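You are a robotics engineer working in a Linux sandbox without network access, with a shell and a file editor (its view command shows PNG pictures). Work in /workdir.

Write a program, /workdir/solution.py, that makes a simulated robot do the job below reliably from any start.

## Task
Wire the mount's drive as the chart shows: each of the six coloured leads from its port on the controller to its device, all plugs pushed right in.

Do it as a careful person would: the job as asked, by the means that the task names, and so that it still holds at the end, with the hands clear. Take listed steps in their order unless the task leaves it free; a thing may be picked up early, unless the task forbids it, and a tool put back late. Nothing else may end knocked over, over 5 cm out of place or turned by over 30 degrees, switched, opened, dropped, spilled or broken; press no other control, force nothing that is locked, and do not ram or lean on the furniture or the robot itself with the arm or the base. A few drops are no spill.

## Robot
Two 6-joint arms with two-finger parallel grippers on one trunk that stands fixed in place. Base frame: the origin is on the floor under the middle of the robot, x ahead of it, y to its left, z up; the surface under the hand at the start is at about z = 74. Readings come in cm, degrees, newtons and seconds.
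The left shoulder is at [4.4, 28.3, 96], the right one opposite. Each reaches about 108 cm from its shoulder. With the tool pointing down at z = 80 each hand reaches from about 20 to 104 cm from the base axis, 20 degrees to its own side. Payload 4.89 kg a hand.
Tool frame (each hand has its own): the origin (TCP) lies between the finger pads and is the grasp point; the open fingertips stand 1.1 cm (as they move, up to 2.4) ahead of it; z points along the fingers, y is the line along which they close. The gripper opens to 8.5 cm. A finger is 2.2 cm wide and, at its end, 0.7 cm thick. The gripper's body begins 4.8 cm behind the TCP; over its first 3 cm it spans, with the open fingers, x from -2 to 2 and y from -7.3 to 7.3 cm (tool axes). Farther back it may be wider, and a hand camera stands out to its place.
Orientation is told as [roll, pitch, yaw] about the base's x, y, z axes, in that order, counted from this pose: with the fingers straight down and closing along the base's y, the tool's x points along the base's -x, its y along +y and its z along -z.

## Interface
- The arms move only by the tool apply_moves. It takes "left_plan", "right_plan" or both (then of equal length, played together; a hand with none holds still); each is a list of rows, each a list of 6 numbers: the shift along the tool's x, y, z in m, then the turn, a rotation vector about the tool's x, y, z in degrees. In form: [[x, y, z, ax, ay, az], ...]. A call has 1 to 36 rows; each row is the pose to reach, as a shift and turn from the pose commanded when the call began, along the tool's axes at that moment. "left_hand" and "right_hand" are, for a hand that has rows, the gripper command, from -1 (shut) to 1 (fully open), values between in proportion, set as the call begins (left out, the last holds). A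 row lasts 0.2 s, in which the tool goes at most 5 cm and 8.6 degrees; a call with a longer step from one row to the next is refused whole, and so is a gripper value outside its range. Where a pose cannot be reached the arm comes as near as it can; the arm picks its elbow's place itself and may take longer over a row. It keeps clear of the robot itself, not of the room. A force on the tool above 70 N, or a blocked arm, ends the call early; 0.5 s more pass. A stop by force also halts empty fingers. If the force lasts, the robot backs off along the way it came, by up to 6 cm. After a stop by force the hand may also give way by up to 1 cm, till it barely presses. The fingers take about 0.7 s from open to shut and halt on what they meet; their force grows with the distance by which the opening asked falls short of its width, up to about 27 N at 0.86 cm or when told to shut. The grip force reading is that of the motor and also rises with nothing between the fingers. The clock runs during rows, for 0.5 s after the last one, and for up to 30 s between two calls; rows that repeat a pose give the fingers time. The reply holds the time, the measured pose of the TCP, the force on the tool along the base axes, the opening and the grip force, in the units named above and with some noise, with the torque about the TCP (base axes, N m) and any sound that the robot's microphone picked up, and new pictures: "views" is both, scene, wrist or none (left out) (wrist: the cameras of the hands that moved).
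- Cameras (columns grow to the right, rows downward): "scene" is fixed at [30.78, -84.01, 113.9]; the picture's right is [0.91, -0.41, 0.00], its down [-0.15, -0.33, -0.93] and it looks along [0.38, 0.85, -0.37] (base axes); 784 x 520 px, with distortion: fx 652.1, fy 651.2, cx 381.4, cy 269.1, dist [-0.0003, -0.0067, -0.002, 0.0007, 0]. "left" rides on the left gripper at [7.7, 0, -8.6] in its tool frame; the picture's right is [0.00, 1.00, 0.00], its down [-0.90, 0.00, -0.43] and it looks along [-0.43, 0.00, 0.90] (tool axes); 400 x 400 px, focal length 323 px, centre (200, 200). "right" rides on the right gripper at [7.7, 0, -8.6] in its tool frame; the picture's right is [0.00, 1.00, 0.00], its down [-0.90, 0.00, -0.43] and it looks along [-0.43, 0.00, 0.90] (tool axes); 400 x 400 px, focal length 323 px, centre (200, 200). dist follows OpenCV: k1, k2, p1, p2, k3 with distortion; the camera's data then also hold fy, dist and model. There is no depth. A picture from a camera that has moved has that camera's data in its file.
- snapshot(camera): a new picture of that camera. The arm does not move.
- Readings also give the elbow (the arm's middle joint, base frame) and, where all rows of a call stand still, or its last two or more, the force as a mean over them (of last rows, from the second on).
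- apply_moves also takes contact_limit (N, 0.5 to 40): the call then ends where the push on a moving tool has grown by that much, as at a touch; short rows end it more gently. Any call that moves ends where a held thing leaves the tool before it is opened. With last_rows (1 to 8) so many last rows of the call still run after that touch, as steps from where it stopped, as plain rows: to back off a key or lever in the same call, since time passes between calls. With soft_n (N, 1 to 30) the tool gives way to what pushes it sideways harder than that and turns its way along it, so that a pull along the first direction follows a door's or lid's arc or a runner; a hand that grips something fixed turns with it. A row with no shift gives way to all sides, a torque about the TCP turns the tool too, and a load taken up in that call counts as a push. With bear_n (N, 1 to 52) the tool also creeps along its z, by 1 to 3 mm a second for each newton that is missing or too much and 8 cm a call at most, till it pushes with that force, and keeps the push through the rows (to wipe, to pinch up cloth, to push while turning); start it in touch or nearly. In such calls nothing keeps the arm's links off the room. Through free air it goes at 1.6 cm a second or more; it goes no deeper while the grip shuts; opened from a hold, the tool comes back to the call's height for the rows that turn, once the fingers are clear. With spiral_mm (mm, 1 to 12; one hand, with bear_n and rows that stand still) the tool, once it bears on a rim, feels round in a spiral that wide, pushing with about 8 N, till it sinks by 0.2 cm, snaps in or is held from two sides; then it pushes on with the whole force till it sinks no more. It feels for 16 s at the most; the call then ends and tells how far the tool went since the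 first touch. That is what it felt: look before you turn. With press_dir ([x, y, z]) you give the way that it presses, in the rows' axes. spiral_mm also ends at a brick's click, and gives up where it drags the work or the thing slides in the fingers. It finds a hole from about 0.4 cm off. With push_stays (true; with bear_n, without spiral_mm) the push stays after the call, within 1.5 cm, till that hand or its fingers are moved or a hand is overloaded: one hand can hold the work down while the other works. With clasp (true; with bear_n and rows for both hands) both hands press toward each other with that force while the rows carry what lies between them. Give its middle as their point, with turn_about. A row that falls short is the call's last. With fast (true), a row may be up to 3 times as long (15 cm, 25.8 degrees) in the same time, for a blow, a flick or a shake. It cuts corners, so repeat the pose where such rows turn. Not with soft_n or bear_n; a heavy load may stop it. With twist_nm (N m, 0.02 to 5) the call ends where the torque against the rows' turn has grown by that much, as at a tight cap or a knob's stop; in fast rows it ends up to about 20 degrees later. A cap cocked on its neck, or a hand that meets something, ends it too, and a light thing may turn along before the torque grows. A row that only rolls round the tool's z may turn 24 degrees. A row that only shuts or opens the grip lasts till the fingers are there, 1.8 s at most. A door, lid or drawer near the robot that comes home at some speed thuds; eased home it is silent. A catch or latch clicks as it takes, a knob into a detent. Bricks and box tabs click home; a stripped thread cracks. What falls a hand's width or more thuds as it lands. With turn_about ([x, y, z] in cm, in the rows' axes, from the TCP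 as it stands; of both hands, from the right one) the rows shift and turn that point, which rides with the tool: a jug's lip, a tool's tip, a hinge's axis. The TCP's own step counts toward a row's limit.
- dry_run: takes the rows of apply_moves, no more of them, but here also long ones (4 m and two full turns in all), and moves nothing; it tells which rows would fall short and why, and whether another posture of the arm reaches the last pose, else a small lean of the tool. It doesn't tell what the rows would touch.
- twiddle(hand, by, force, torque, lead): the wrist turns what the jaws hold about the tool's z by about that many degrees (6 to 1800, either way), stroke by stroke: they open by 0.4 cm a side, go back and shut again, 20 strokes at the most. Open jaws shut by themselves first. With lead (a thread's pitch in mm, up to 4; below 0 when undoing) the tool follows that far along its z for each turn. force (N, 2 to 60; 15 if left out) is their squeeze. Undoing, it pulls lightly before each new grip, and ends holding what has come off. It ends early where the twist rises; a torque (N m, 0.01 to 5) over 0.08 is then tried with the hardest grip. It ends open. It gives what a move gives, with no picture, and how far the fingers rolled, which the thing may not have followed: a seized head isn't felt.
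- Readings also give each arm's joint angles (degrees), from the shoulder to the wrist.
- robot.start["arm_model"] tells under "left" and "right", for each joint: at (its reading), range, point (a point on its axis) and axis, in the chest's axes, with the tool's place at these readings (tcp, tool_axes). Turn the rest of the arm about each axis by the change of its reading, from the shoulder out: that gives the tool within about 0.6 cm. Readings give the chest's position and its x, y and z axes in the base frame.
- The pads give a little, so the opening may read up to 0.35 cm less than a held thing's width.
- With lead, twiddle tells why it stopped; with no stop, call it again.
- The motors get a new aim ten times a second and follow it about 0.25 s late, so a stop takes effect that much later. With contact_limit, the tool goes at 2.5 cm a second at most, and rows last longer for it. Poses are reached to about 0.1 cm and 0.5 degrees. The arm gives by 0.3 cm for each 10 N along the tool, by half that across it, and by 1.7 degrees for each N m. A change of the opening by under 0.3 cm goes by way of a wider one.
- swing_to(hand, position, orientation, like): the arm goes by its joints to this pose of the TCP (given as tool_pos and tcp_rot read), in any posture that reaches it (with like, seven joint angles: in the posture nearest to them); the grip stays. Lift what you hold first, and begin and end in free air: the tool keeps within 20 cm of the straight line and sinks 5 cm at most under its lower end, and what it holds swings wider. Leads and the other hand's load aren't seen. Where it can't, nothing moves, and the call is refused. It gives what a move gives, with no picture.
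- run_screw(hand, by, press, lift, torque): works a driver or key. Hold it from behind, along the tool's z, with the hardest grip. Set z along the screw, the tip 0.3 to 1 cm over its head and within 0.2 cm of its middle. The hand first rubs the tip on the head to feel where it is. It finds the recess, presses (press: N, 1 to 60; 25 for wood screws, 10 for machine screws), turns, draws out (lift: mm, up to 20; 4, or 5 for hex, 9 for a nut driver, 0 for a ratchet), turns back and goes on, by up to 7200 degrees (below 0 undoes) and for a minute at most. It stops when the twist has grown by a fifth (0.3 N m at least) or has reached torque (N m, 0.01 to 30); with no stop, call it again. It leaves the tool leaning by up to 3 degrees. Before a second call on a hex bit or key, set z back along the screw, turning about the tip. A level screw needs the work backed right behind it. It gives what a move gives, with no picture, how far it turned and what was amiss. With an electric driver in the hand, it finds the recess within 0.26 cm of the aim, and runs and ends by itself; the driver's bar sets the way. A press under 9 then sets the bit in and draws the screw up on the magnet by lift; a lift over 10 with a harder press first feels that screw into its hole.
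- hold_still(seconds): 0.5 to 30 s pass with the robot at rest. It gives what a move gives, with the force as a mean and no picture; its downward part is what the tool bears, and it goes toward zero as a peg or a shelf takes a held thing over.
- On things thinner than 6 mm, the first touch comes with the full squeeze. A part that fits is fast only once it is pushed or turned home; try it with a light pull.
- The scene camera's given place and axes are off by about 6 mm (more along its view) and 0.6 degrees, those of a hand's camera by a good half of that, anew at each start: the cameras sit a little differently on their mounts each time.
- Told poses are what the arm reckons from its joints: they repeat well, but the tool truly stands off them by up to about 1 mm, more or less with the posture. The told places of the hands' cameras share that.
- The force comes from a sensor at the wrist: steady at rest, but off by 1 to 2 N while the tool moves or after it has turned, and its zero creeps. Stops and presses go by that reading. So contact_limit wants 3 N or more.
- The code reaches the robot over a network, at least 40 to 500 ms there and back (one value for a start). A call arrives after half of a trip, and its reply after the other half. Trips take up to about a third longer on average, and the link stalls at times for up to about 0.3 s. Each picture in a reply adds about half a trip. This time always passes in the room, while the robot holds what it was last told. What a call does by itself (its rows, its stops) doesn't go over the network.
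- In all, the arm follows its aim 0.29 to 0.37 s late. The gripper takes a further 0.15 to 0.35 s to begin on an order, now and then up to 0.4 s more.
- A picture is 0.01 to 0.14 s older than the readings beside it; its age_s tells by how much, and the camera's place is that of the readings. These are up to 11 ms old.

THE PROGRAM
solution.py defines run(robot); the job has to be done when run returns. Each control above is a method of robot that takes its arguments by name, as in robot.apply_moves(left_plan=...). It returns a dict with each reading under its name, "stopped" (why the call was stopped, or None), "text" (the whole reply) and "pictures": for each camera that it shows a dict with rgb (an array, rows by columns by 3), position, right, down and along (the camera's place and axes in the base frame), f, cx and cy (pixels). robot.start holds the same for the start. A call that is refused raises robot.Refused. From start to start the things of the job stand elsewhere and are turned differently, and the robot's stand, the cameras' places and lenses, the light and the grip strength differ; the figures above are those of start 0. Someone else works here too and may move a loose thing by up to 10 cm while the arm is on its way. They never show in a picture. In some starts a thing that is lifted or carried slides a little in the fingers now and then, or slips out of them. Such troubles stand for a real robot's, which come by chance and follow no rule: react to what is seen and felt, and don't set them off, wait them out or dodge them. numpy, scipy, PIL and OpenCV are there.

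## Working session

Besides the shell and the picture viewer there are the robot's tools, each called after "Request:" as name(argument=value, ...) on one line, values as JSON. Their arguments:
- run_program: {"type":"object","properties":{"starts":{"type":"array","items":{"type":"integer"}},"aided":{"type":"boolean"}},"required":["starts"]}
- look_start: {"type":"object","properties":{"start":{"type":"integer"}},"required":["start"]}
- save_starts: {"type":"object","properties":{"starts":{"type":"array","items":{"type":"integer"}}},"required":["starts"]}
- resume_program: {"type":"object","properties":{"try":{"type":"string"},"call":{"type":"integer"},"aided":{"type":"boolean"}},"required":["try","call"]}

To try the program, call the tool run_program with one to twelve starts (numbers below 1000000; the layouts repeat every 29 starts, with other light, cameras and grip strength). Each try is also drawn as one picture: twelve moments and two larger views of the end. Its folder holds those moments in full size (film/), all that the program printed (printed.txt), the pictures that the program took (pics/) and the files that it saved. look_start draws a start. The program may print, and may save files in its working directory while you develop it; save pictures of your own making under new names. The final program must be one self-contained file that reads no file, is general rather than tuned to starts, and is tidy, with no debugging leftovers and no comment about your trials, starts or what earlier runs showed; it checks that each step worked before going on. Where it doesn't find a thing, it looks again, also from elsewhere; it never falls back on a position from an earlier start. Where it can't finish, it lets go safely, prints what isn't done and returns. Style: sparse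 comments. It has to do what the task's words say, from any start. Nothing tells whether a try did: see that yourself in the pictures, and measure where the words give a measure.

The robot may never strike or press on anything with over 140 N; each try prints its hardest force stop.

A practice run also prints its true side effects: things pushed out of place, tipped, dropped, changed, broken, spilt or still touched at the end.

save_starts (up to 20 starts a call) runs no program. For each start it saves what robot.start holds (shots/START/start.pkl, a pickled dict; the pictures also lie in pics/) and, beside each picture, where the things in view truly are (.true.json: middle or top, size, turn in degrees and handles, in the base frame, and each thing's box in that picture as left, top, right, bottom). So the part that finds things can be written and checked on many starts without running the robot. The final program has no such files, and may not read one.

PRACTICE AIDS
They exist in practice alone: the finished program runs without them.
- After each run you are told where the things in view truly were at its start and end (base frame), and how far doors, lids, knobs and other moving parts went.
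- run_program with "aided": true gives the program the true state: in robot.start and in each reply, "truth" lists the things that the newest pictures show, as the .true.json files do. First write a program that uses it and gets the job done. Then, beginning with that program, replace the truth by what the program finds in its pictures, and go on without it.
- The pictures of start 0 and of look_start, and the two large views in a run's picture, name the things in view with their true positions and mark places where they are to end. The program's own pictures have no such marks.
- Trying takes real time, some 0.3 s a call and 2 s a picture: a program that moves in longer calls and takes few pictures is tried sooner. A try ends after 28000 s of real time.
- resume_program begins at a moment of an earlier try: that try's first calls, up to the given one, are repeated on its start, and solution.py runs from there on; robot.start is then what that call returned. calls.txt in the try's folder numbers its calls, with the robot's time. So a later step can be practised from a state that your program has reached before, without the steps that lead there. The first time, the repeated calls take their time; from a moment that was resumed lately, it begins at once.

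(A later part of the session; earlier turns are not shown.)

```bash
cd /workdir && sed -n 640,1225p solution.py
```

```text
    def play(self, plans, settle=0, opening=None, look=False, **options):
        """Plays rows for one hand or both; gives the views at the end if asked to look."""
        length = max(map(len, plans.values())) + settle
        for hand, rows in plans.items():
            options[hand + "_plan"] = rows + rows[-1:] * (length - len(rows))
            if opening is not None:
                options[hand + "_hand"] = float(np.clip(opening / 4.25 - 1, -1, 1))
        if look:
            options["views"] = "wrist"
        try:
            self.now = self.robot.apply_moves(**options)
        except self.robot.Refused as refusal:
            raise Trouble(f"a move was refused: {refusal}") from refusal
        if "thud" in str(self.now.get("heard")):
            print("Something landed with a thud.")
        return [View(self.now, hand, self.mounts[hand]) for hand in plans if look]

    def rows(self, hand, path, step):
        start = last = self.pose(hand)
        rows = []
        for goal in path:
            shift, spin = goal.p - last.p, turn_vector(last.R.T @ goal.R)
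            count = int(max(norm(shift) / step, norm(spin) / 8)) + 1
            for share in np.arange(1, count + 1) / count:
                row = start.inverse() @ Pose(last.p + share * shift, last.R @ turn(share * spin))
                rows.append(np.r_[row.p / 100, turn_vector(row.R)].tolist())
            last = goal
        return rows

    def move(self, paths, step=4.5, settle=0, look=False, **options):
        """Takes each hand to a pose, or through a list of poses, in straight lines."""
        starts = {hand: self.pose(hand) for hand in paths}
        plans = {hand: self.rows(hand, path if isinstance(path, list) else [path], step)
                 for hand, path in paths.items()}
        if max(map(len, plans.values())) <= 32:
            return self.play(plans, max(settle, 2 * look), look=look, **options)
        self.play({hand: rows[:30] for hand, rows in plans.items()}, **options)
        if self.now["stopped"]:
            return self.play({hand: [[0.0] * 6] for hand in plans}, 2, look=True) if look else []
        rest = {hand: [starts[hand] @ Pose(100 * np.array(row[:3]), turn(row[3:]))
                       for row in rows[min(30, len(rows) - 1):]] for hand, rows in plans.items()}
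        return self.move(rest, step + 0.01, settle, look, **options)

    def ease(self, hand, path, step, **options):
        """Goes through poses till something resists. The force reading drifts as the hand turns."""
        spin = max(norm(turn_vector(self.pose(hand).R.T @ goal.R)) for goal in path)
        return self.move({hand: path}, step, contact_limit=8 + 0.1 * spin, **options)

    def place(self, hand, goal):
        """Takes the hand to a pose nearby, as exactly as it goes."""
        for _ in range(3):
            self.move({hand: goal}, step=0.5, settle=2)
            if norm(self.pose(hand).p - goal.p) < 0.06:
                return

    def nudge(self, hand, by=(0, 0, 0), step=0.2, settle=2, **options):
        """Shifts the hand's aim by a vector in the base frame."""
        shift = np.asarray(by, float) @ self.pose(hand).R
        count = int(norm(shift) / step) + 1
        rows = [np.r_[shift * k / count / 100, 0, 0, 0].tolist() for k in range(1, count + 1)]
        return self.play({hand: rows}, settle, **options)


# ---------------------------------------------------------------- the job

ROUNDS = 75
RIGHT_IN = 0.15
ON_CABLE, ON_PLUG = (0.12, 0.6), (1.28, 1.66)

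# Leads wait side by side in lanes, behind the loops of those that are plugged in.
LANES = range(-49, 50, 14)
LANE_FRONT, LANE_BACK = -19, -42
# The hand's course in laying a cable down: ahead of its goal and above it, in hanging lengths.
LAYING = np.array([(1.08, 0, 1.02), (0.62, 0, 0.8), (0.28, 0, 0.46), (0.04, 0, 0.04)])
# With more than this hanging from the hand, the wrist would come near the shelf over the rail.
LONGEST_HANG = 28


def raised(tool):
    """The pose straight above, at a height that clears all plugs and cables."""
    return Pose([*tool.p[:2], max(tool.p[2], TABLE + 11)], tool.R)


def grip_on(plug):
    """The tool pose for holding a plug; the hand leans back to stay clear of the boxes."""
    forward = plug.R[:, 0]
    R = euler(0, np.clip(-np.degrees(np.arcsin(forward[2])), -25, 25) - 12, heading(forward)) @ DOWN
    return Pose(plug.p - 0.15 * forward - 2.1 * R[:, 2], R)


def between_pads(plug):
    """A plug's pose in the tool frame once the pads have centred and squared it."""
    forward = unit(plug.R[:, 0] * [1, 0, 1])
    return Pose(plug.p * [1, 0, 1], np.c_[forward, [0, 1, 0], np.cross(forward, [0, 1, 0])])


class Job:
    def __init__(self, robot):
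        self.arms = Arms(robot)
        self.rail = None
        self.rails = {}
        self.seated = set()
        self.hand, self.surveys = "left", 0
        self.attempts, self.failures, self.layings = Counter(), Counter(), Counter()
        self.chance = np.random.default_rng(0)

    def locate_rail(self, x, z, tilt):
        views = []
        for y in (10, -5, -20):
            views += self.arms.move({hand: Pose([x, y + 22 * SIDE[hand], z], euler(0, -tilt, 0) @ DOWN)
                                     for hand in HANDS}, opening=8.5, look=True)
        self.rail, quality = find_rail(views)
        if quality < 0.45:
            raise Trouble("the controller and the devices were not found")

    def calibrate(self, shift):
        looks = ((33, 50, 0, 0), (23, 50, 0, 0), (27, 58, 24, 0), (28, 50, 20, 30), (28, 50, -12, 25),
                 (27, 58, -24, 0), (28, 50, -20, -30), (28, 50, 12, -25), (26, 68, 0, 0), (27, 36, 0, 0))
        views = []
        for look in looks:
            views += self.arms.move({hand: self.rail @ aim(np.array([3, 20 * SIDE[hand] + shift, 6]), *look)
                                     for hand in HANDS}, settle=3, opening=8.5, look=True)
        for hand in HANDS:
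            self.arms.mounts[hand] = fit_mount([v for v in views if v.hand == hand])

    def locate_sockets(self, shift):
        views = []
        for y, tilt in ((15, 58), (7, 45), (0, 62), (-7, 45), (-15, 58)):
            views += self.arms.move({hand: self.rail @ aim(np.array([0, 20 * SIDE[hand] + y + shift, 4]), 19, tilt)
                                     for hand in HANDS}, settle=3, look=True)
        # Each arm reckons its pose a little differently, so each keeps its own rail.
        self.rails = {hand: fit_rail([v for v in views if v.hand == hand], self.rail) for hand in HANDS}
        self.rail = Pose(np.mean([r.p for r in self.rails.values()], 0),
                         euler(yaw=np.mean([heading(r.R[:, 0]) for r in self.rails.values()])))

    def get_bearings(self):
        for x, z, tilt, shift in ((58, 103, 22, 0), (54, 106, 20, 2), (62, 103, 28, -2), (48, 103, 15, 4)):
            try:
                self.locate_rail(x, z, tilt)
                self.calibrate(shift)
                self.locate_sockets(shift)
                return
            except Trouble as trouble:
                print(f"Looking again: {trouble}.")
        raise Trouble("the sockets were not found from any place")

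    def survey(self):
        """The leads as they lie now. No two surveys in a row look from the same places."""
        self.surveys += 1
        views = []
        for k, y in enumerate(np.linspace(-27, 27, 10)[::SIDE[self.hand]], self.surveys):
            x, z, pitch = ((-21, 33, 2), (-33, 34, 14), (-44, 32, 2))[k % 3]
            R = euler(0, pitch, 0) @ DOWN
            views += self.arms.move({hand: self.rail @ Pose([x, 27 * SIDE[hand] + y, z] - R @ NOMINAL_MOUNT.p, R)
                                     for hand in HANDS}, opening=8.5, look=True)
        for y in sorted(self.seated):
            body = self.seat(self.hand, y).out(corners((-1, 0, 1), (0,), (0,)))
            shares = np.fmax.reduce([view.shows(SOCKETS[y], body) for view in views], 1)
            if (shares < 0.3).sum() > 2 * (shares > 0.3).sum():
                self.seated.remove(y)
        return Scene(views, self.rail, (-50, -61), (0, 61), 0.25)

    def inspect(self):
        """Looks along all sockets and notes which hold their plug right in."""
        views = []
        for y in (15, 9, 3, -3, -9, -15):
            views += self.arms.move({hand: self.rail @ aim(np.array([0, 19 * SIDE[hand] + y, SOCKET_Z]), 21, 34)
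                                     for hand in HANDS}, opening=8.5, look=True)
        self.seated = set()
        for y, colour in SOCKETS.items():
            hand = HANDS[y < 0]
            seat = self.seat(hand, y)
            near = [v for v in views if v.hand == hand and abs(seat.into(v.camera.p)[1]) < 9]
            if gap_at(near, colour, seat) < RIGHT_IN:
                self.seated.add(y)

    def park(self, *hands):
        self.arms.move({hand: [raised(self.arms.pose(hand)), Pose([52, 48 * SIDE[hand], 100], DOWN)] for hand in hands})

    def work_with(self, hand):
        self.hand = hand
        self.park(HANDS[hand == "left"])

    def seat(self, hand, y):
        return self.rails[hand] @ Pose([-BODY[0], y, SOCKET_Z])

    def at_socket(self, plug, y):
        x, across, z = self.rail.into(plug.pose.p) - [-BODY[0], y, SOCKET_Z]
        return x > -2.5 and abs(across) < 1.5 and abs(z) < 1.3

    def clearance(self, tool, opening):
        """How far the gripper is above the rail, its boxes and the plugs in them."""
        x, y, z = self.rail.into(tool.out(gripper_points(opening))).T
        on_plug = (x > -3.8) & (abs(y[:, None] - list(self.seated)) < BODY[1] - ROUNDING).any(1)
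        return min(z - np.select([abs(y) > 40, x > 1, x > -0.2, on_plug, x > -1.2],
                                 [-np.inf, 10.5, 7.8, SOCKET_Z + BODY[2], BOARD_Z + 0.1], -np.inf))

    def can_take(self, hand, tool, opening):
        return (reach_left(hand, tool) > 1 and abs(wrist_turn(hand, tool)) < 165
                and abs(heading(-tool.R[:, 0])) < 165 and self.clearance(tool, opening) > 0)

    def opening_at(self, tool):
        """How wide the fingers open for a plug; there is little room between two sockets."""
        return 2.2 if self.rail.into(tool.p)[0] > -5 else 2.4

    def grip_for(self, hand, scene, plug):
        """The best tool pose for taking a plug, and how crowded the fingers' places are."""
        tool = grip_on(plug.pose)
        lowest = tool.out(finger_parts(1.6)[0])[:, 2].min()
        best = None, np.inf
        for floor, penalty in ((TABLE + 0.15, 0), (TABLE + 0.5, 0.15)):
            higher = tool.shifted(UP * max(floor - lowest, 0))
            limit = max(floor, lowest)
            cost = penalty + scene.crowding(plug.colour, plug.pose, limit if limit > TABLE + 0.45 else 0, BODY[1])
            if cost < best[1] and self.can_take(hand, higher, self.opening_at(tool)):
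                best = higher, cost
        return best

    def hand_for(self, *places):
        return max(HANDS, key=lambda hand: min(reach_left(hand, Pose(p, DOWN)) for p in places))

    def loose_plugs(self, scene, colour):
        sockets = set(LEADS[colour].sockets)
        return [plug for plug in scene.plugs[colour]
                if not any(self.at_socket(plug, y) for y in sockets & self.seated)][:len(sockets - self.seated)]

    def anchors(self, scene, colour):
        """The sockets that hold a plug of this lead, right in or not."""
        return [y for y in LEADS[colour].sockets
                if y in self.seated or any(self.at_socket(plug, y) for plug in scene.plugs[colour][:2])]

    def course(self, scene, colour):
        """A lead's cable from a loose end, as far as it can be followed."""
        paths = [scene.cable(plug) for plug in self.loose_plugs(scene, colour)]
        for y in self.seated & set(LEADS[colour].sockets):
            if not paths:
                path = scene.cable(Plug(colour, self.seat(self.hand, y)))
                paths = [np.vstack([path, *[path[-1:]] * (CABLE_LENGTH - len(path))])[::-1]]
        return max(paths, key=len, default=np.zeros((0, 3)))

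    def next_plug(self, scene, colour):
        """The plug of a lead to do next, and its socket. One that is not seen is sought in that."""
        right, left = sorted(LEADS[colour].sockets)
        free = [y for y in (left, right) if y not in self.seated]
        plugs = self.loose_plugs(scene, colour) or [Plug(colour, self.seat(self.hand, free[0]))]
        for plug, y in itertools.product(plugs, free):
            if self.at_socket(plug, y) or len(free) == 1:
                return plug, y
        # The left leg of the lead's U goes to the left socket, so that no loop forms, and the
        # first plug moves away from the second, so that its cable does not cover that.
        options = []
        for plug in plugs:
            y, outward = (left, 1) if bends_left(np.vstack([plug.pose.p, scene.cable(plug)])) else (right, -1)
            spread = outward * (y - self.rail.into(plug.pose.p)[1]) - 6
            crowded = max(scene.crowding(colour, plug.pose, 0, BODY[1]) - 0.3, 0)
            options.append((max(spread, -3 * spread) + 200 * crowded, plug, y))
        return min(options, key=lambda option: option[0])[1:]

    def lies_ready(self, scene, colour, paths):
        """Whether a lead lies by itself behind the loops, with its plugs free and facing forward."""
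        plugs = [plug.pose for plug in self.loose_plugs(scene, colour)]
        gaps = [norm(paths[colour][:, None, :2] - paths[other][:, :2]).min() for other in paths if other != colour]
        return (len(plugs) == 2 and all(gap > 0.7 for gap in gaps)
                and all(self.rail.into(plug.p)[0] < LANE_FRONT and plug.R[0, 0] > 0
                        and scene.crowding(colour, plug, 0, BODY[1]) < 0.5 for plug in plugs))

    def plan_laying(self, scene, must_move=None):
        """The first step of the cheapest way to have all loose leads lie ready, each near its
        sockets: a colour and a lane, or None if nothing needs moving."""
        paths = {colour: self.course(scene, colour) for colour in COLOURS if not self.anchors(scene, colour)}
        paths = {colour: path for colour, path in paths.items() if len(path) > 5}
        staying, moving, in_lane = {}, {}, {}
        for colour, path in paths.items():
            x, y, _ = self.rail.into(scene.points[colour]).T
            home = np.mean(LEADS[colour].sockets)
            staying[colour] = ((y.mean() - home) / 10) ** 2 if self.lies_ready(scene, colour, paths) else 45
            staying[colour] += 1000 * (colour == must_move)
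            for lane in LANES:
                tops = self.lifted(middle_of(path), 23), self.lifted(self.rail.out([0, lane, 0]), 23)
                too_far = min(reach_left(self.hand_for(*tops), Pose(p, DOWN)) for p in tops) < 3
                moving[colour, lane] = 4 + 9 * self.layings[colour] + ((lane - home) / 10) ** 2 + 100 * too_far
                share = np.mean((x < LANE_FRONT) & (abs(y - lane) < 6.5))
                in_lane[colour, lane] = min(300 * share, 10 + 40 * share)
< truncated lines 284-299 >
... leads, the
        best first: each point's number, and a level pose there with x along the path."""
        others = np.vstack([self.course(scene, other) for other in COLOURS if other != colour])
        options = []
        for k in 2 + np.flatnonzero(norm(path[2:-1] - path[1:-2])):
            hold = Pose(path[k], euler(yaw=heading(path[k + 1] - path[k - 1])))
            hidden = 1.3 - norm((others - hold.p)[:, :2]).min(initial=1.3)
            luck = 0.3 * self.failures[colour] * self.chance.random()
            cost = 3 * scene.crowding(colour, hold, 0, 0.6) + 5 * hidden + 0.1 * abs(k - best) ** 1.5 + luck
            options.append((cost, k, hold))
        return [option[1:] for option in sorted(options)]

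    def lifted(self, point, length):
        """Where a cable that is taken at point goes up to, so that this length of it hangs free."""
        x, y, _ = self.rail.into(point)
        return self.rail.out([min(x + 0.4 * length, -14), y, length + 2])

    def lay(self, colour, hold, goal, hanging, anchor=None, tether=0):
        """Takes a cable at hold, lifts it till its end hangs free and lays it so that the held
        point comes to goal, keeping within tether of anchor. hanging: from goal to where the
        plugs are to lie. Gives False if no hand can do that."""
        length = min(norm(hanging), LONGEST_HANG)
        top = self.lifted(hold.p, length)
        course = Pose(goal.p, euler(yaw=heading(hanging))).out(length * LAYING + [3, 0, 0])
        course = np.vstack([hold.p + 2 * UP, top, [*course[0, :2], top[2]], course, goal.p])
        if anchor is not None:
            course = anchor + unit(course - anchor) * np.minimum(norm(course - anchor), tether)[:, None]
        course = np.vstack([[*hold.p[:2], max(hold.p[2] - 0.9, TABLE + 0.05)], course]) + fingertip(1) * UP
        options = []
        for hand, flip in itertools.product(HANDS, (0, 180)):
            tools = [Pose(p, (hold if k < 3 else goal).R @ euler(yaw=flip) @ DOWN) for k, p in enumerate(course)]
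            turns = [wrist_turn(hand, tool) for tool in tools]
            if np.ptp(turns) < 175 and all(self.can_take(hand, tool, 2.0) for tool in tools):
                strain = 0.1 * max(map(abs, turns)) - min(reach_left(hand, tool) for tool in tools)
                options.append((strain, hand, tools))
        if not options:
            return False
        _, hand, tools = min(options, key=lambda option: option[0])
        self.work_with(hand)
        self.take(hand, tools[0], 2.0, ON_CABLE)
        for path in tools[1:3], tools[3:4], tools[4:]:
            self.arms.ease(hand, path, 1.5, settle=2)
            if self.arms.opening(hand) < ON_CABLE[0] or self.arms.now["stopped"]:
                self.put_back(hand, tools[1])
                raise Trouble(f"the {colour} lead slipped or caught")
        self.let_go(hand)
        return True

    def lay_in_lane(self, scene, colour, lane):
        """Lays a lead down by its middle, or by a point beside that if its plugs cling together."""
        path, plugs = self.course(scene, colour), self.loose_plugs(scene, colour)
        clinging = self.layings[colour] > 0 and norm(plugs[0].pose.p - plugs[-1].pose.p) < 4
        best = CABLE_LENGTH // 2 - 4 * clinging
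        self.layings[colour] += 1
        yaws = (-90, 90) if bends_left(path) else (90, -90)
        for (k, hold), yaw in itertools.product(self.holds(scene, colour, path, best), yaws):
            goal = self.rail @ Pose([LANE_BACK, lane, 0.4], euler(yaw=yaw))
            # The plugs of a lopsided lead drift to the side of its shorter leg.
            drift = 0.7 * np.clip(k - CABLE_LENGTH / 2, -3.5, 3.5) * goal.R[:, 0]
            if self.lay(colour, hold, goal, (max(k, CABLE_LENGTH - k) + 4) * self.rail.R[:, 0] - drift):
                return
        raise Trouble(f"the {colour} lead is out of reach")

    def lay_end(self, scene, colour):
        """Lays the loose end of a lead that has one plug in where there is most room for it."""
        taken = min(self.anchors(scene, colour), key=lambda y: y not in self.seated)
        empty, = set(LEADS[colour].sockets) - {taken}
        anchor, side = self.seat(self.hand, taken).out([-SLEEVE_END, 0, 0]), np.sign(empty - taken)
        goals = [self.rail @ Pose([x, taken + side * y, 0.4], euler(yaw=180 + side * yaw))
                 for x, y, yaw in itertools.product(range(-34, -9, 2), range(-8, 24, 2), (50, 75, 100))]
        for k, hold in self.holds(scene, colour, self.course(scene, colour)[:24], 4):
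            plugs, behind = np.array([goal.out([[-k - SLEEVE_END, 0, 0], [5, 0, 0]]) for goal in goals]).swapaxes(0, 1)
            slack = CABLE_LENGTH - k - 10 - norm(behind - anchor)
            x, y, _ = self.rail.into(plugs).T
            costs = (np.maximum(4.5 - scene.room(colour, plugs), 0) + np.maximum(-slack, 0.1 * slack)
                     + np.maximum(x + 12, 0) + 0.03 * abs(y - empty) + 0.03 * abs(x + 24))
            goal = goals[np.argmin(costs + 0.2 * self.failures[colour] * self.chance.random(len(goals)))]
            if self.lay(colour, hold, goal, -(k + 4) * goal.R[:, 0], anchor, CABLE_LENGTH - k - 3):
                return
        raise Trouble(f"the {colour} lead cannot be laid free")

    def look_closely(self, hand, place):
        yaw, views = heading(self.rail.R[:, 0]), []
        above = Pose(place + [4.4, 0, 11.5], euler(0, -5, yaw) @ DOWN)
        for tool in aim(place, 20, 35, yaw - 45), aim(place, 22, 45, yaw), aim(place, 20, 35, yaw + 45), above:
            tool = tool.shifted([1.2 * min(reach_left(hand, tool) - 1, 0), 0, 0])
            tool = tool.shifted(UP * max(1.5 - self.clearance(tool, 8.5), 0))
            views += self.arms.move({hand: tool}, opening=8.5, look=True)
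        middle = self.rails[hand].into(place)
        return Scene(views, self.rails[hand], middle - 7, middle + 7, 0.15)

    def measure(self, scene, plug):
        """A plug's exact pose, from a close look."""
        starts = [p.pose for p in scene.plugs[plug.colour] if norm(p.pose.p - plug.pose.p) < 1.5] or [plug.pose]
        fits = [fit_plug(scene.views, plug.colour, starts[0].rolled(roll), (0.5, 0.5, 0.5, 25, 20, 15))
                for roll in (0, 90)]
        pose, support = max(fits, key=lambda fit: fit[1])
        if support < 0.45:
            raise Trouble(f"the {plug.colour} plug does not show where it was")
        if pose.p[2] < TABLE + 0.88 and abs(pose.R[2, 0]) < 0.07:
            pose = Pose([*pose.p[:2], scene.rail.p[2] + BODY[2]], euler(yaw=heading(pose.R[:, 0])))
        return Plug(plug.colour, pose)

    def take(self, hand, tool, opening, widths):
        """Brings the fingers down round something and shuts them on it."""
        self.arms.move({hand: [raised(tool), tool.shifted(4 * UP)]}, opening=opening, settle=1)
        self.arms.move({hand: tool}, step=0.5, settle=1, contact_limit=6)
        if norm(self.arms.pose(hand).p - tool.p) > 0.3:
            self.rise(hand)
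            raise Trouble("the fingers met something on their way down")
        self.arms.nudge(hand, opening=0)
        if not widths[0] < self.arms.opening(hand) < widths[1]:
            self.let_go(hand)
            raise Trouble("the fingers got no proper hold")

    def rise(self, hand, **options):
        return self.arms.move({hand: raised(self.arms.pose(hand))}, step=2, **options)

    def let_go(self, hand, **options):
        self.arms.nudge(hand, opening=max(2.3, self.arms.opening(hand) + 0.6))
        return self.rise(hand, **options)

    def put_back(self, hand, tool):
        """Takes what the hand still holds toward a pose, lowers it there and lets go."""
        if self.arms.opening(hand) > ON_CABLE[0] and norm(self.arms.pose(hand).p - tool.p) > 1:
            self.arms.ease(hand, [raised(self.arms.pose(hand)), raised(tool)], 2.5)
            here = self.arms.pose(hand)
            self.arms.ease(hand, [Pose([*here.p[:2], tool.p[2]], here.R)], 2.5)
        self.let_go(hand)

    def held_now(self, view, colour, held):
        """The plug's pose in the hand, corrected if the view shows that it has slid a little."""
        seen, support = fit_plug([view], colour, view.tool @ held, (0.15, 0.05, 0.25, 0, 12, 2), 0.6)
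        seen = between_pads(view.tool.inverse() @ seen)
        slide = norm(view.project(seen.p, view.mount) - view.project(held.p, view.mount))
        if support < 0.35 or slide > 3.5 + self.failures[colour] ** 2:
            raise Trouble(f"the {colour} plug has slid in the fingers")
        return seen if slide > 2.5 else held

    def pick(self, hand, plug, tool):
        """Takes the plug at this pose and gives its pose in the hand."""
        self.take(hand, tool, self.opening_at(tool), ON_PLUG)
        return between_pads(self.arms.pose(hand).inverse() @ plug)

    def check_hold(self, hand):
        if self.arms.opening(hand) < ON_PLUG[0]:
            raise Trouble("the plug slipped out of the fingers")

    def carry(self, hand, goal):
        start = self.arms.pose(hand)
        path = [raised(start), raised(goal), goal] if norm(goal.p - start.p) > 3 else [goal]
        view, = self.arms.ease(hand, path, 2.5, look=True)
        self.check_hold(hand)
        if norm(self.arms.pose(hand).p - goal.p) > 0.5:
            raise Trouble("the lead caught on its way")
        return view

    def push(self, hand, held, seat, tip):
        """Pushes the plug along the socket's axis; gives whether it snapped home and the gap left."""
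        ahead, rest = seat.R[:, 0], self.arms.force(hand)
        snapped = False
        for _ in range(14):
            self.arms.nudge(hand, 0.3 * ahead)
            self.check_hold(hand)
            gap = -seat.into(self.arms.pose(hand).out(held.p))[0]
            force = (rest - self.arms.force(hand)) @ ahead
            snapped |= "snap" in str(self.arms.now.get("heard"))
            enough = 12 if snapped else 8 if gap > tip - 0.3 else 22
            if force > enough or gap < -0.5:
                break
        for _ in range(2):
            load = self.arms.force(hand) - rest
            if norm(load) > 3:
                self.arms.nudge(hand, 0.033 * load)
        return snapped, gap

    def plug_in(self, hand, colour, y, held):
        seat, tip = self.seat(hand, y), LEADS[colour].tip

        def tool(gap, dy=0.0, dz=0.0):
            return seat @ Pose([-gap, dy, dz]) @ held.inverse()

        view = self.carry(hand, tool(tip + 1))
        for dy, dz in ((0, 0), (0, 0.17), (0, -0.17), (0, 0.34), (0, -0.34), (0.15, 0), (-0.15, 0)):
            held = self.held_now(view, colour, held)
            self.arms.place(hand, tool(tip + 0.35, dy, dz))
            snapped, gap = self.push(hand, held, seat, tip)
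            if snapped or gap < tip - 0.6:
                return
            view, = self.arms.nudge(hand, -0.9 * seat.R[:, 0], look=True)
        raise Trouble(f"the {colour} plug did not go in")

    def connect(self, survey, plug, y):
        """Gets a plug into the socket at y; gives the views that should show it there."""
        colour = plug.colour
        hand = self.hand_for(plug.pose.p, self.rail.out([-6, y, SOCKET_Z]))
        self.work_with(hand)
        scene = self.look_closely(hand, plug.pose.p)
        if self.at_socket(plug, y) and gap_at(scene.views, colour, self.seat(hand, y)) < RIGHT_IN:
            return scene.views
        plug = self.measure(scene, plug)
        tool, crowding = self.grip_for(hand, scene, plug)
        if crowding > 0.5 + 0.2 * self.failures[colour]:
            self.free(survey, colour)
        held = self.pick(hand, plug.pose, tool)
        if len(LEADS[colour].rim) == 2 and self.arms.opening(hand) < BODY[1] + BODY[2]:
            self.let_go(hand)
            self.free(survey, colour)
        try:
            self.plug_in(hand, colour, y, held)
        except Trouble:
            self.put_back(hand, tool.shifted([min(-10 - self.rail.into(tool.p)[0], 0), 0, 0.2]))
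            raise
        return self.let_go(hand, look=True)

    def free(self, scene, colour):
        """Lays a lead anew because its plug cannot be taken, and gives this attempt up."""
        self.attempts[colour] = 0
        if self.anchors(scene, colour):
            self.lay_end(scene, colour)
        elif step := self.plan_laying(scene, colour):
            self.lay_in_lane(scene, *step)
        raise Trouble(f"the {colour} plug did not lie free")

    def next_lead(self, scene):
        """A lead that is begun comes first, then the innermost; one that keeps failing waits."""
        def cost(colour):
            aside = min((abs(self.rail.into(plug.pose.p)[1]) for plug in scene.plugs[colour]), default=100)
            return self.failures[colour] // 3 - 1.5 * bool(self.anchors(scene, colour)) + aside / 100
        return min((colour for y, colour in SOCKETS.items() if y not in self.seated), key=cost)

    def advance(self, scene, colour):
        """Gets one more plug of a lead right in."""
        self.attempts[colour] += 1
        if self.attempts[colour] > 2:
            self.free(scene, colour)
        plug, y = self.next_plug(scene, colour)
        views = self.connect(scene, plug, y)
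        if gap_at(views, colour, self.seat(self.hand, y)) > RIGHT_IN:
            raise Trouble(f"the {colour} plug is not right in")
        self.seated.add(y)
        self.attempts[colour] = self.failures[colour] = 0

    def wire(self):
        for _ in range(ROUNDS):
            scene = self.survey()
            colour = self.next_lead(scene)
            try:
                if step := not self.anchors(scene, colour) and self.plan_laying(scene):
                    colour, lane = step
                    self.lay_in_lane(scene, colour, lane)
                else:
                    self.advance(scene, colour)
            except Trouble as trouble:
                print(f"Trying anew: {trouble}.")
                self.failures[colour] += 1
            if len(self.seated) == len(SOCKETS):
                self.inspect()
            if len(self.seated) == len(SOCKETS):
                return
        self.inspect()

    def withdraw(self):
        for hand in HANDS:
            if self.arms.opening(hand) < ON_PLUG[1]:
                here = self.arms.pose(hand)
                self.put_back(hand, Pose([*here.p[:2], TABLE + 4], here.R))
        self.park(*HANDS)

    def report(self):
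        for colour, lead in LEADS.items():
            for y, name, kind in zip(lead.sockets, lead.names, ("port", "device")):
                if y not in self.seated:
                    print(f"Not done: the {colour} lead is not plugged into the {kind} {name}.")
        print(f"{len(self.seated)} of {len(SOCKETS)} plugs are right in.")


def run(robot):
    job = Job(robot)
    try:
        job.get_bearings()
        job.wire()
    except Trouble as trouble:
        print(f"Giving up: {trouble}.")
    finally:
        with suppress(Trouble):
            job.withdraw()
        job.report()
```

```bash
cd /workdir && cat > /tmp/endsheet.py <<'E'
import glob, os, cv2, numpy as np
runs = sorted(glob.glob('runs/025_*'))
rows = []
for d in runs:
    L = sorted(glob.glob(d+'/pics/*_left.png'))[-6:]
    R = sorted(glob.glob(d+'/pics/*_right.png'))[-6:]
    ims = [cv2.imread(f)[::-1, ::-1] if False else cv2.imread(f) for f in (L[1], L[4], R[1], R[4])]
    ims = [i[120:300] for i in ims]
    row = np.hstack(ims).copy()
    cv2.putText(row, d.split('start')[1], (3, 175), 0, 0.6, (255, 255, 255), 2)
    rows.append(row)
cv2.imwrite('/tmp/end_a.png', np.vstack(rows[:6]))
cv2.imwrite('/tmp/end_b.png', np.vstack(rows[6:]))
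E
python3 /tmp/endsheet.py
```

```text
(no output)
```

View /tmp/end_a.png

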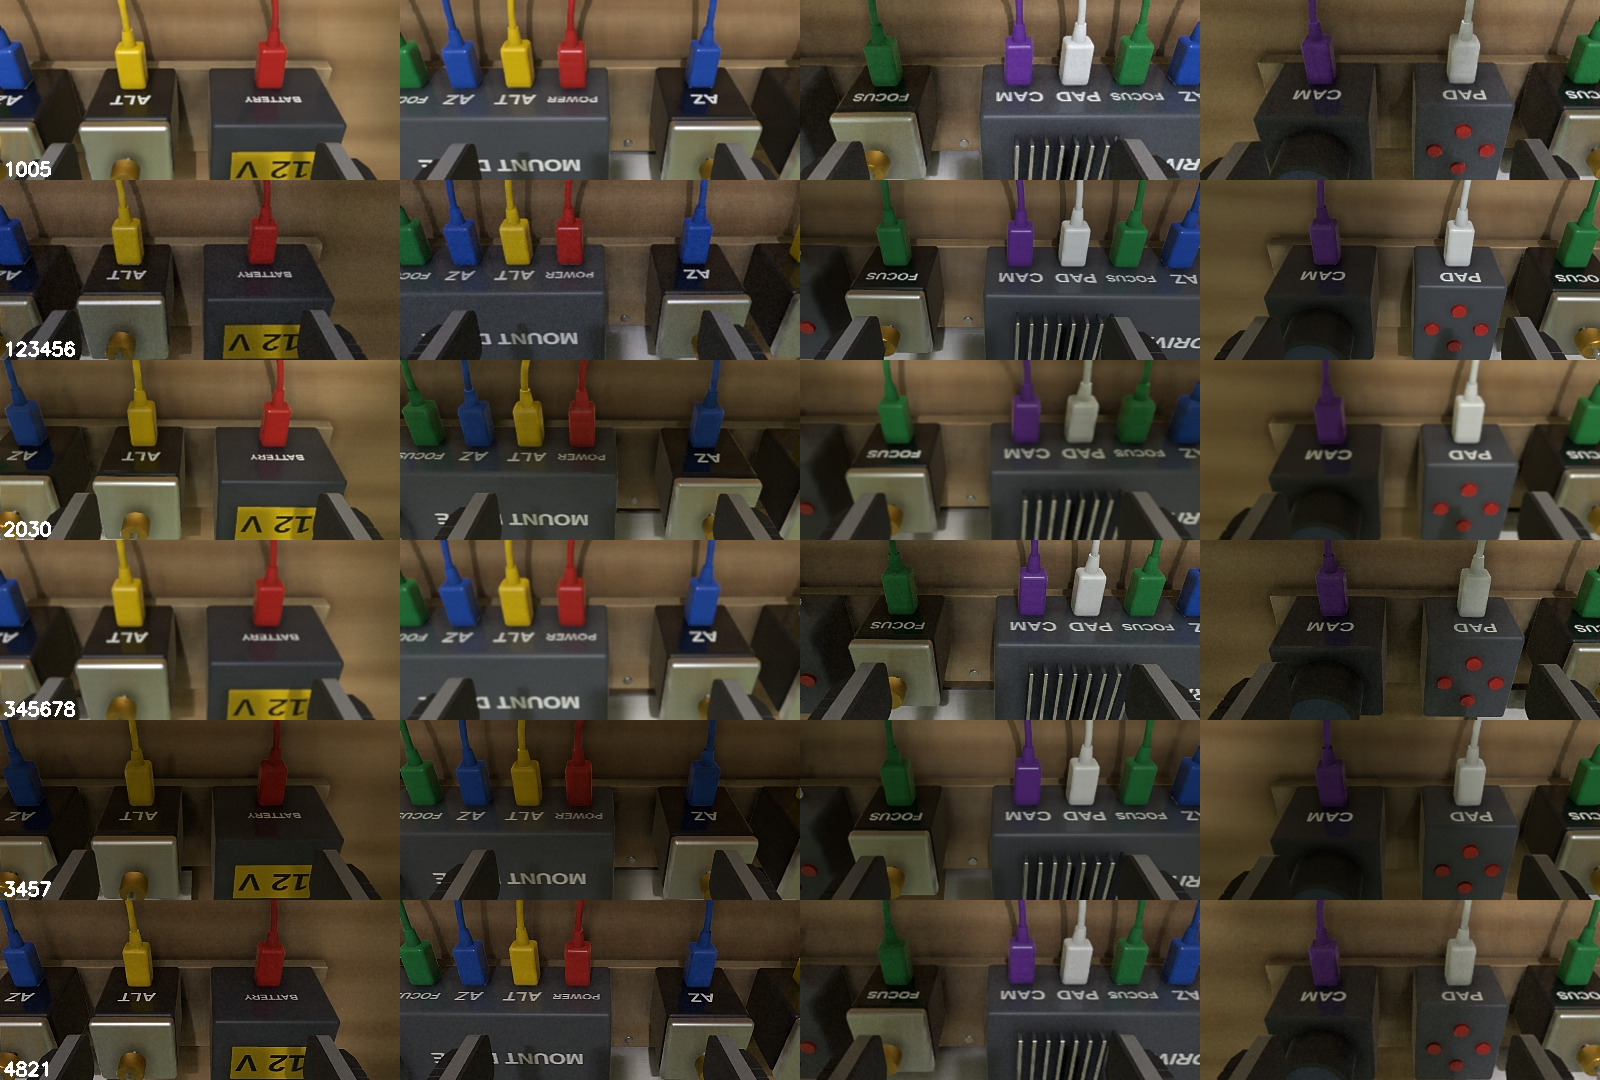

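View /tmp/end_b.png

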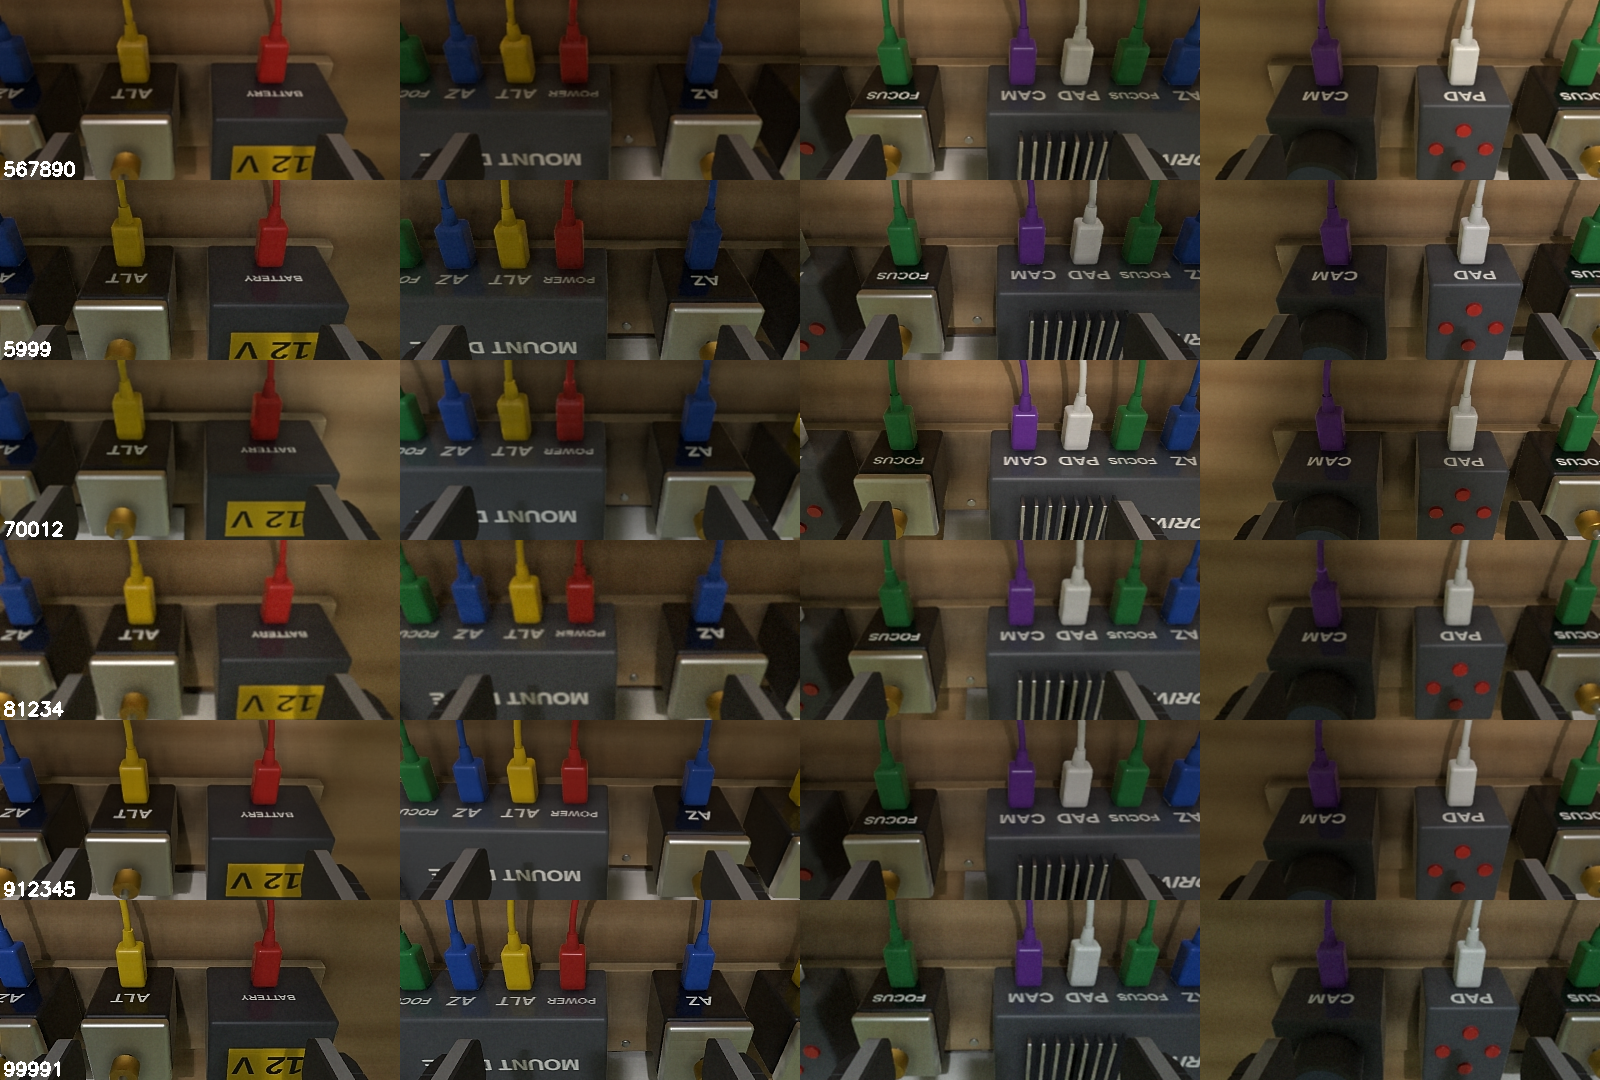

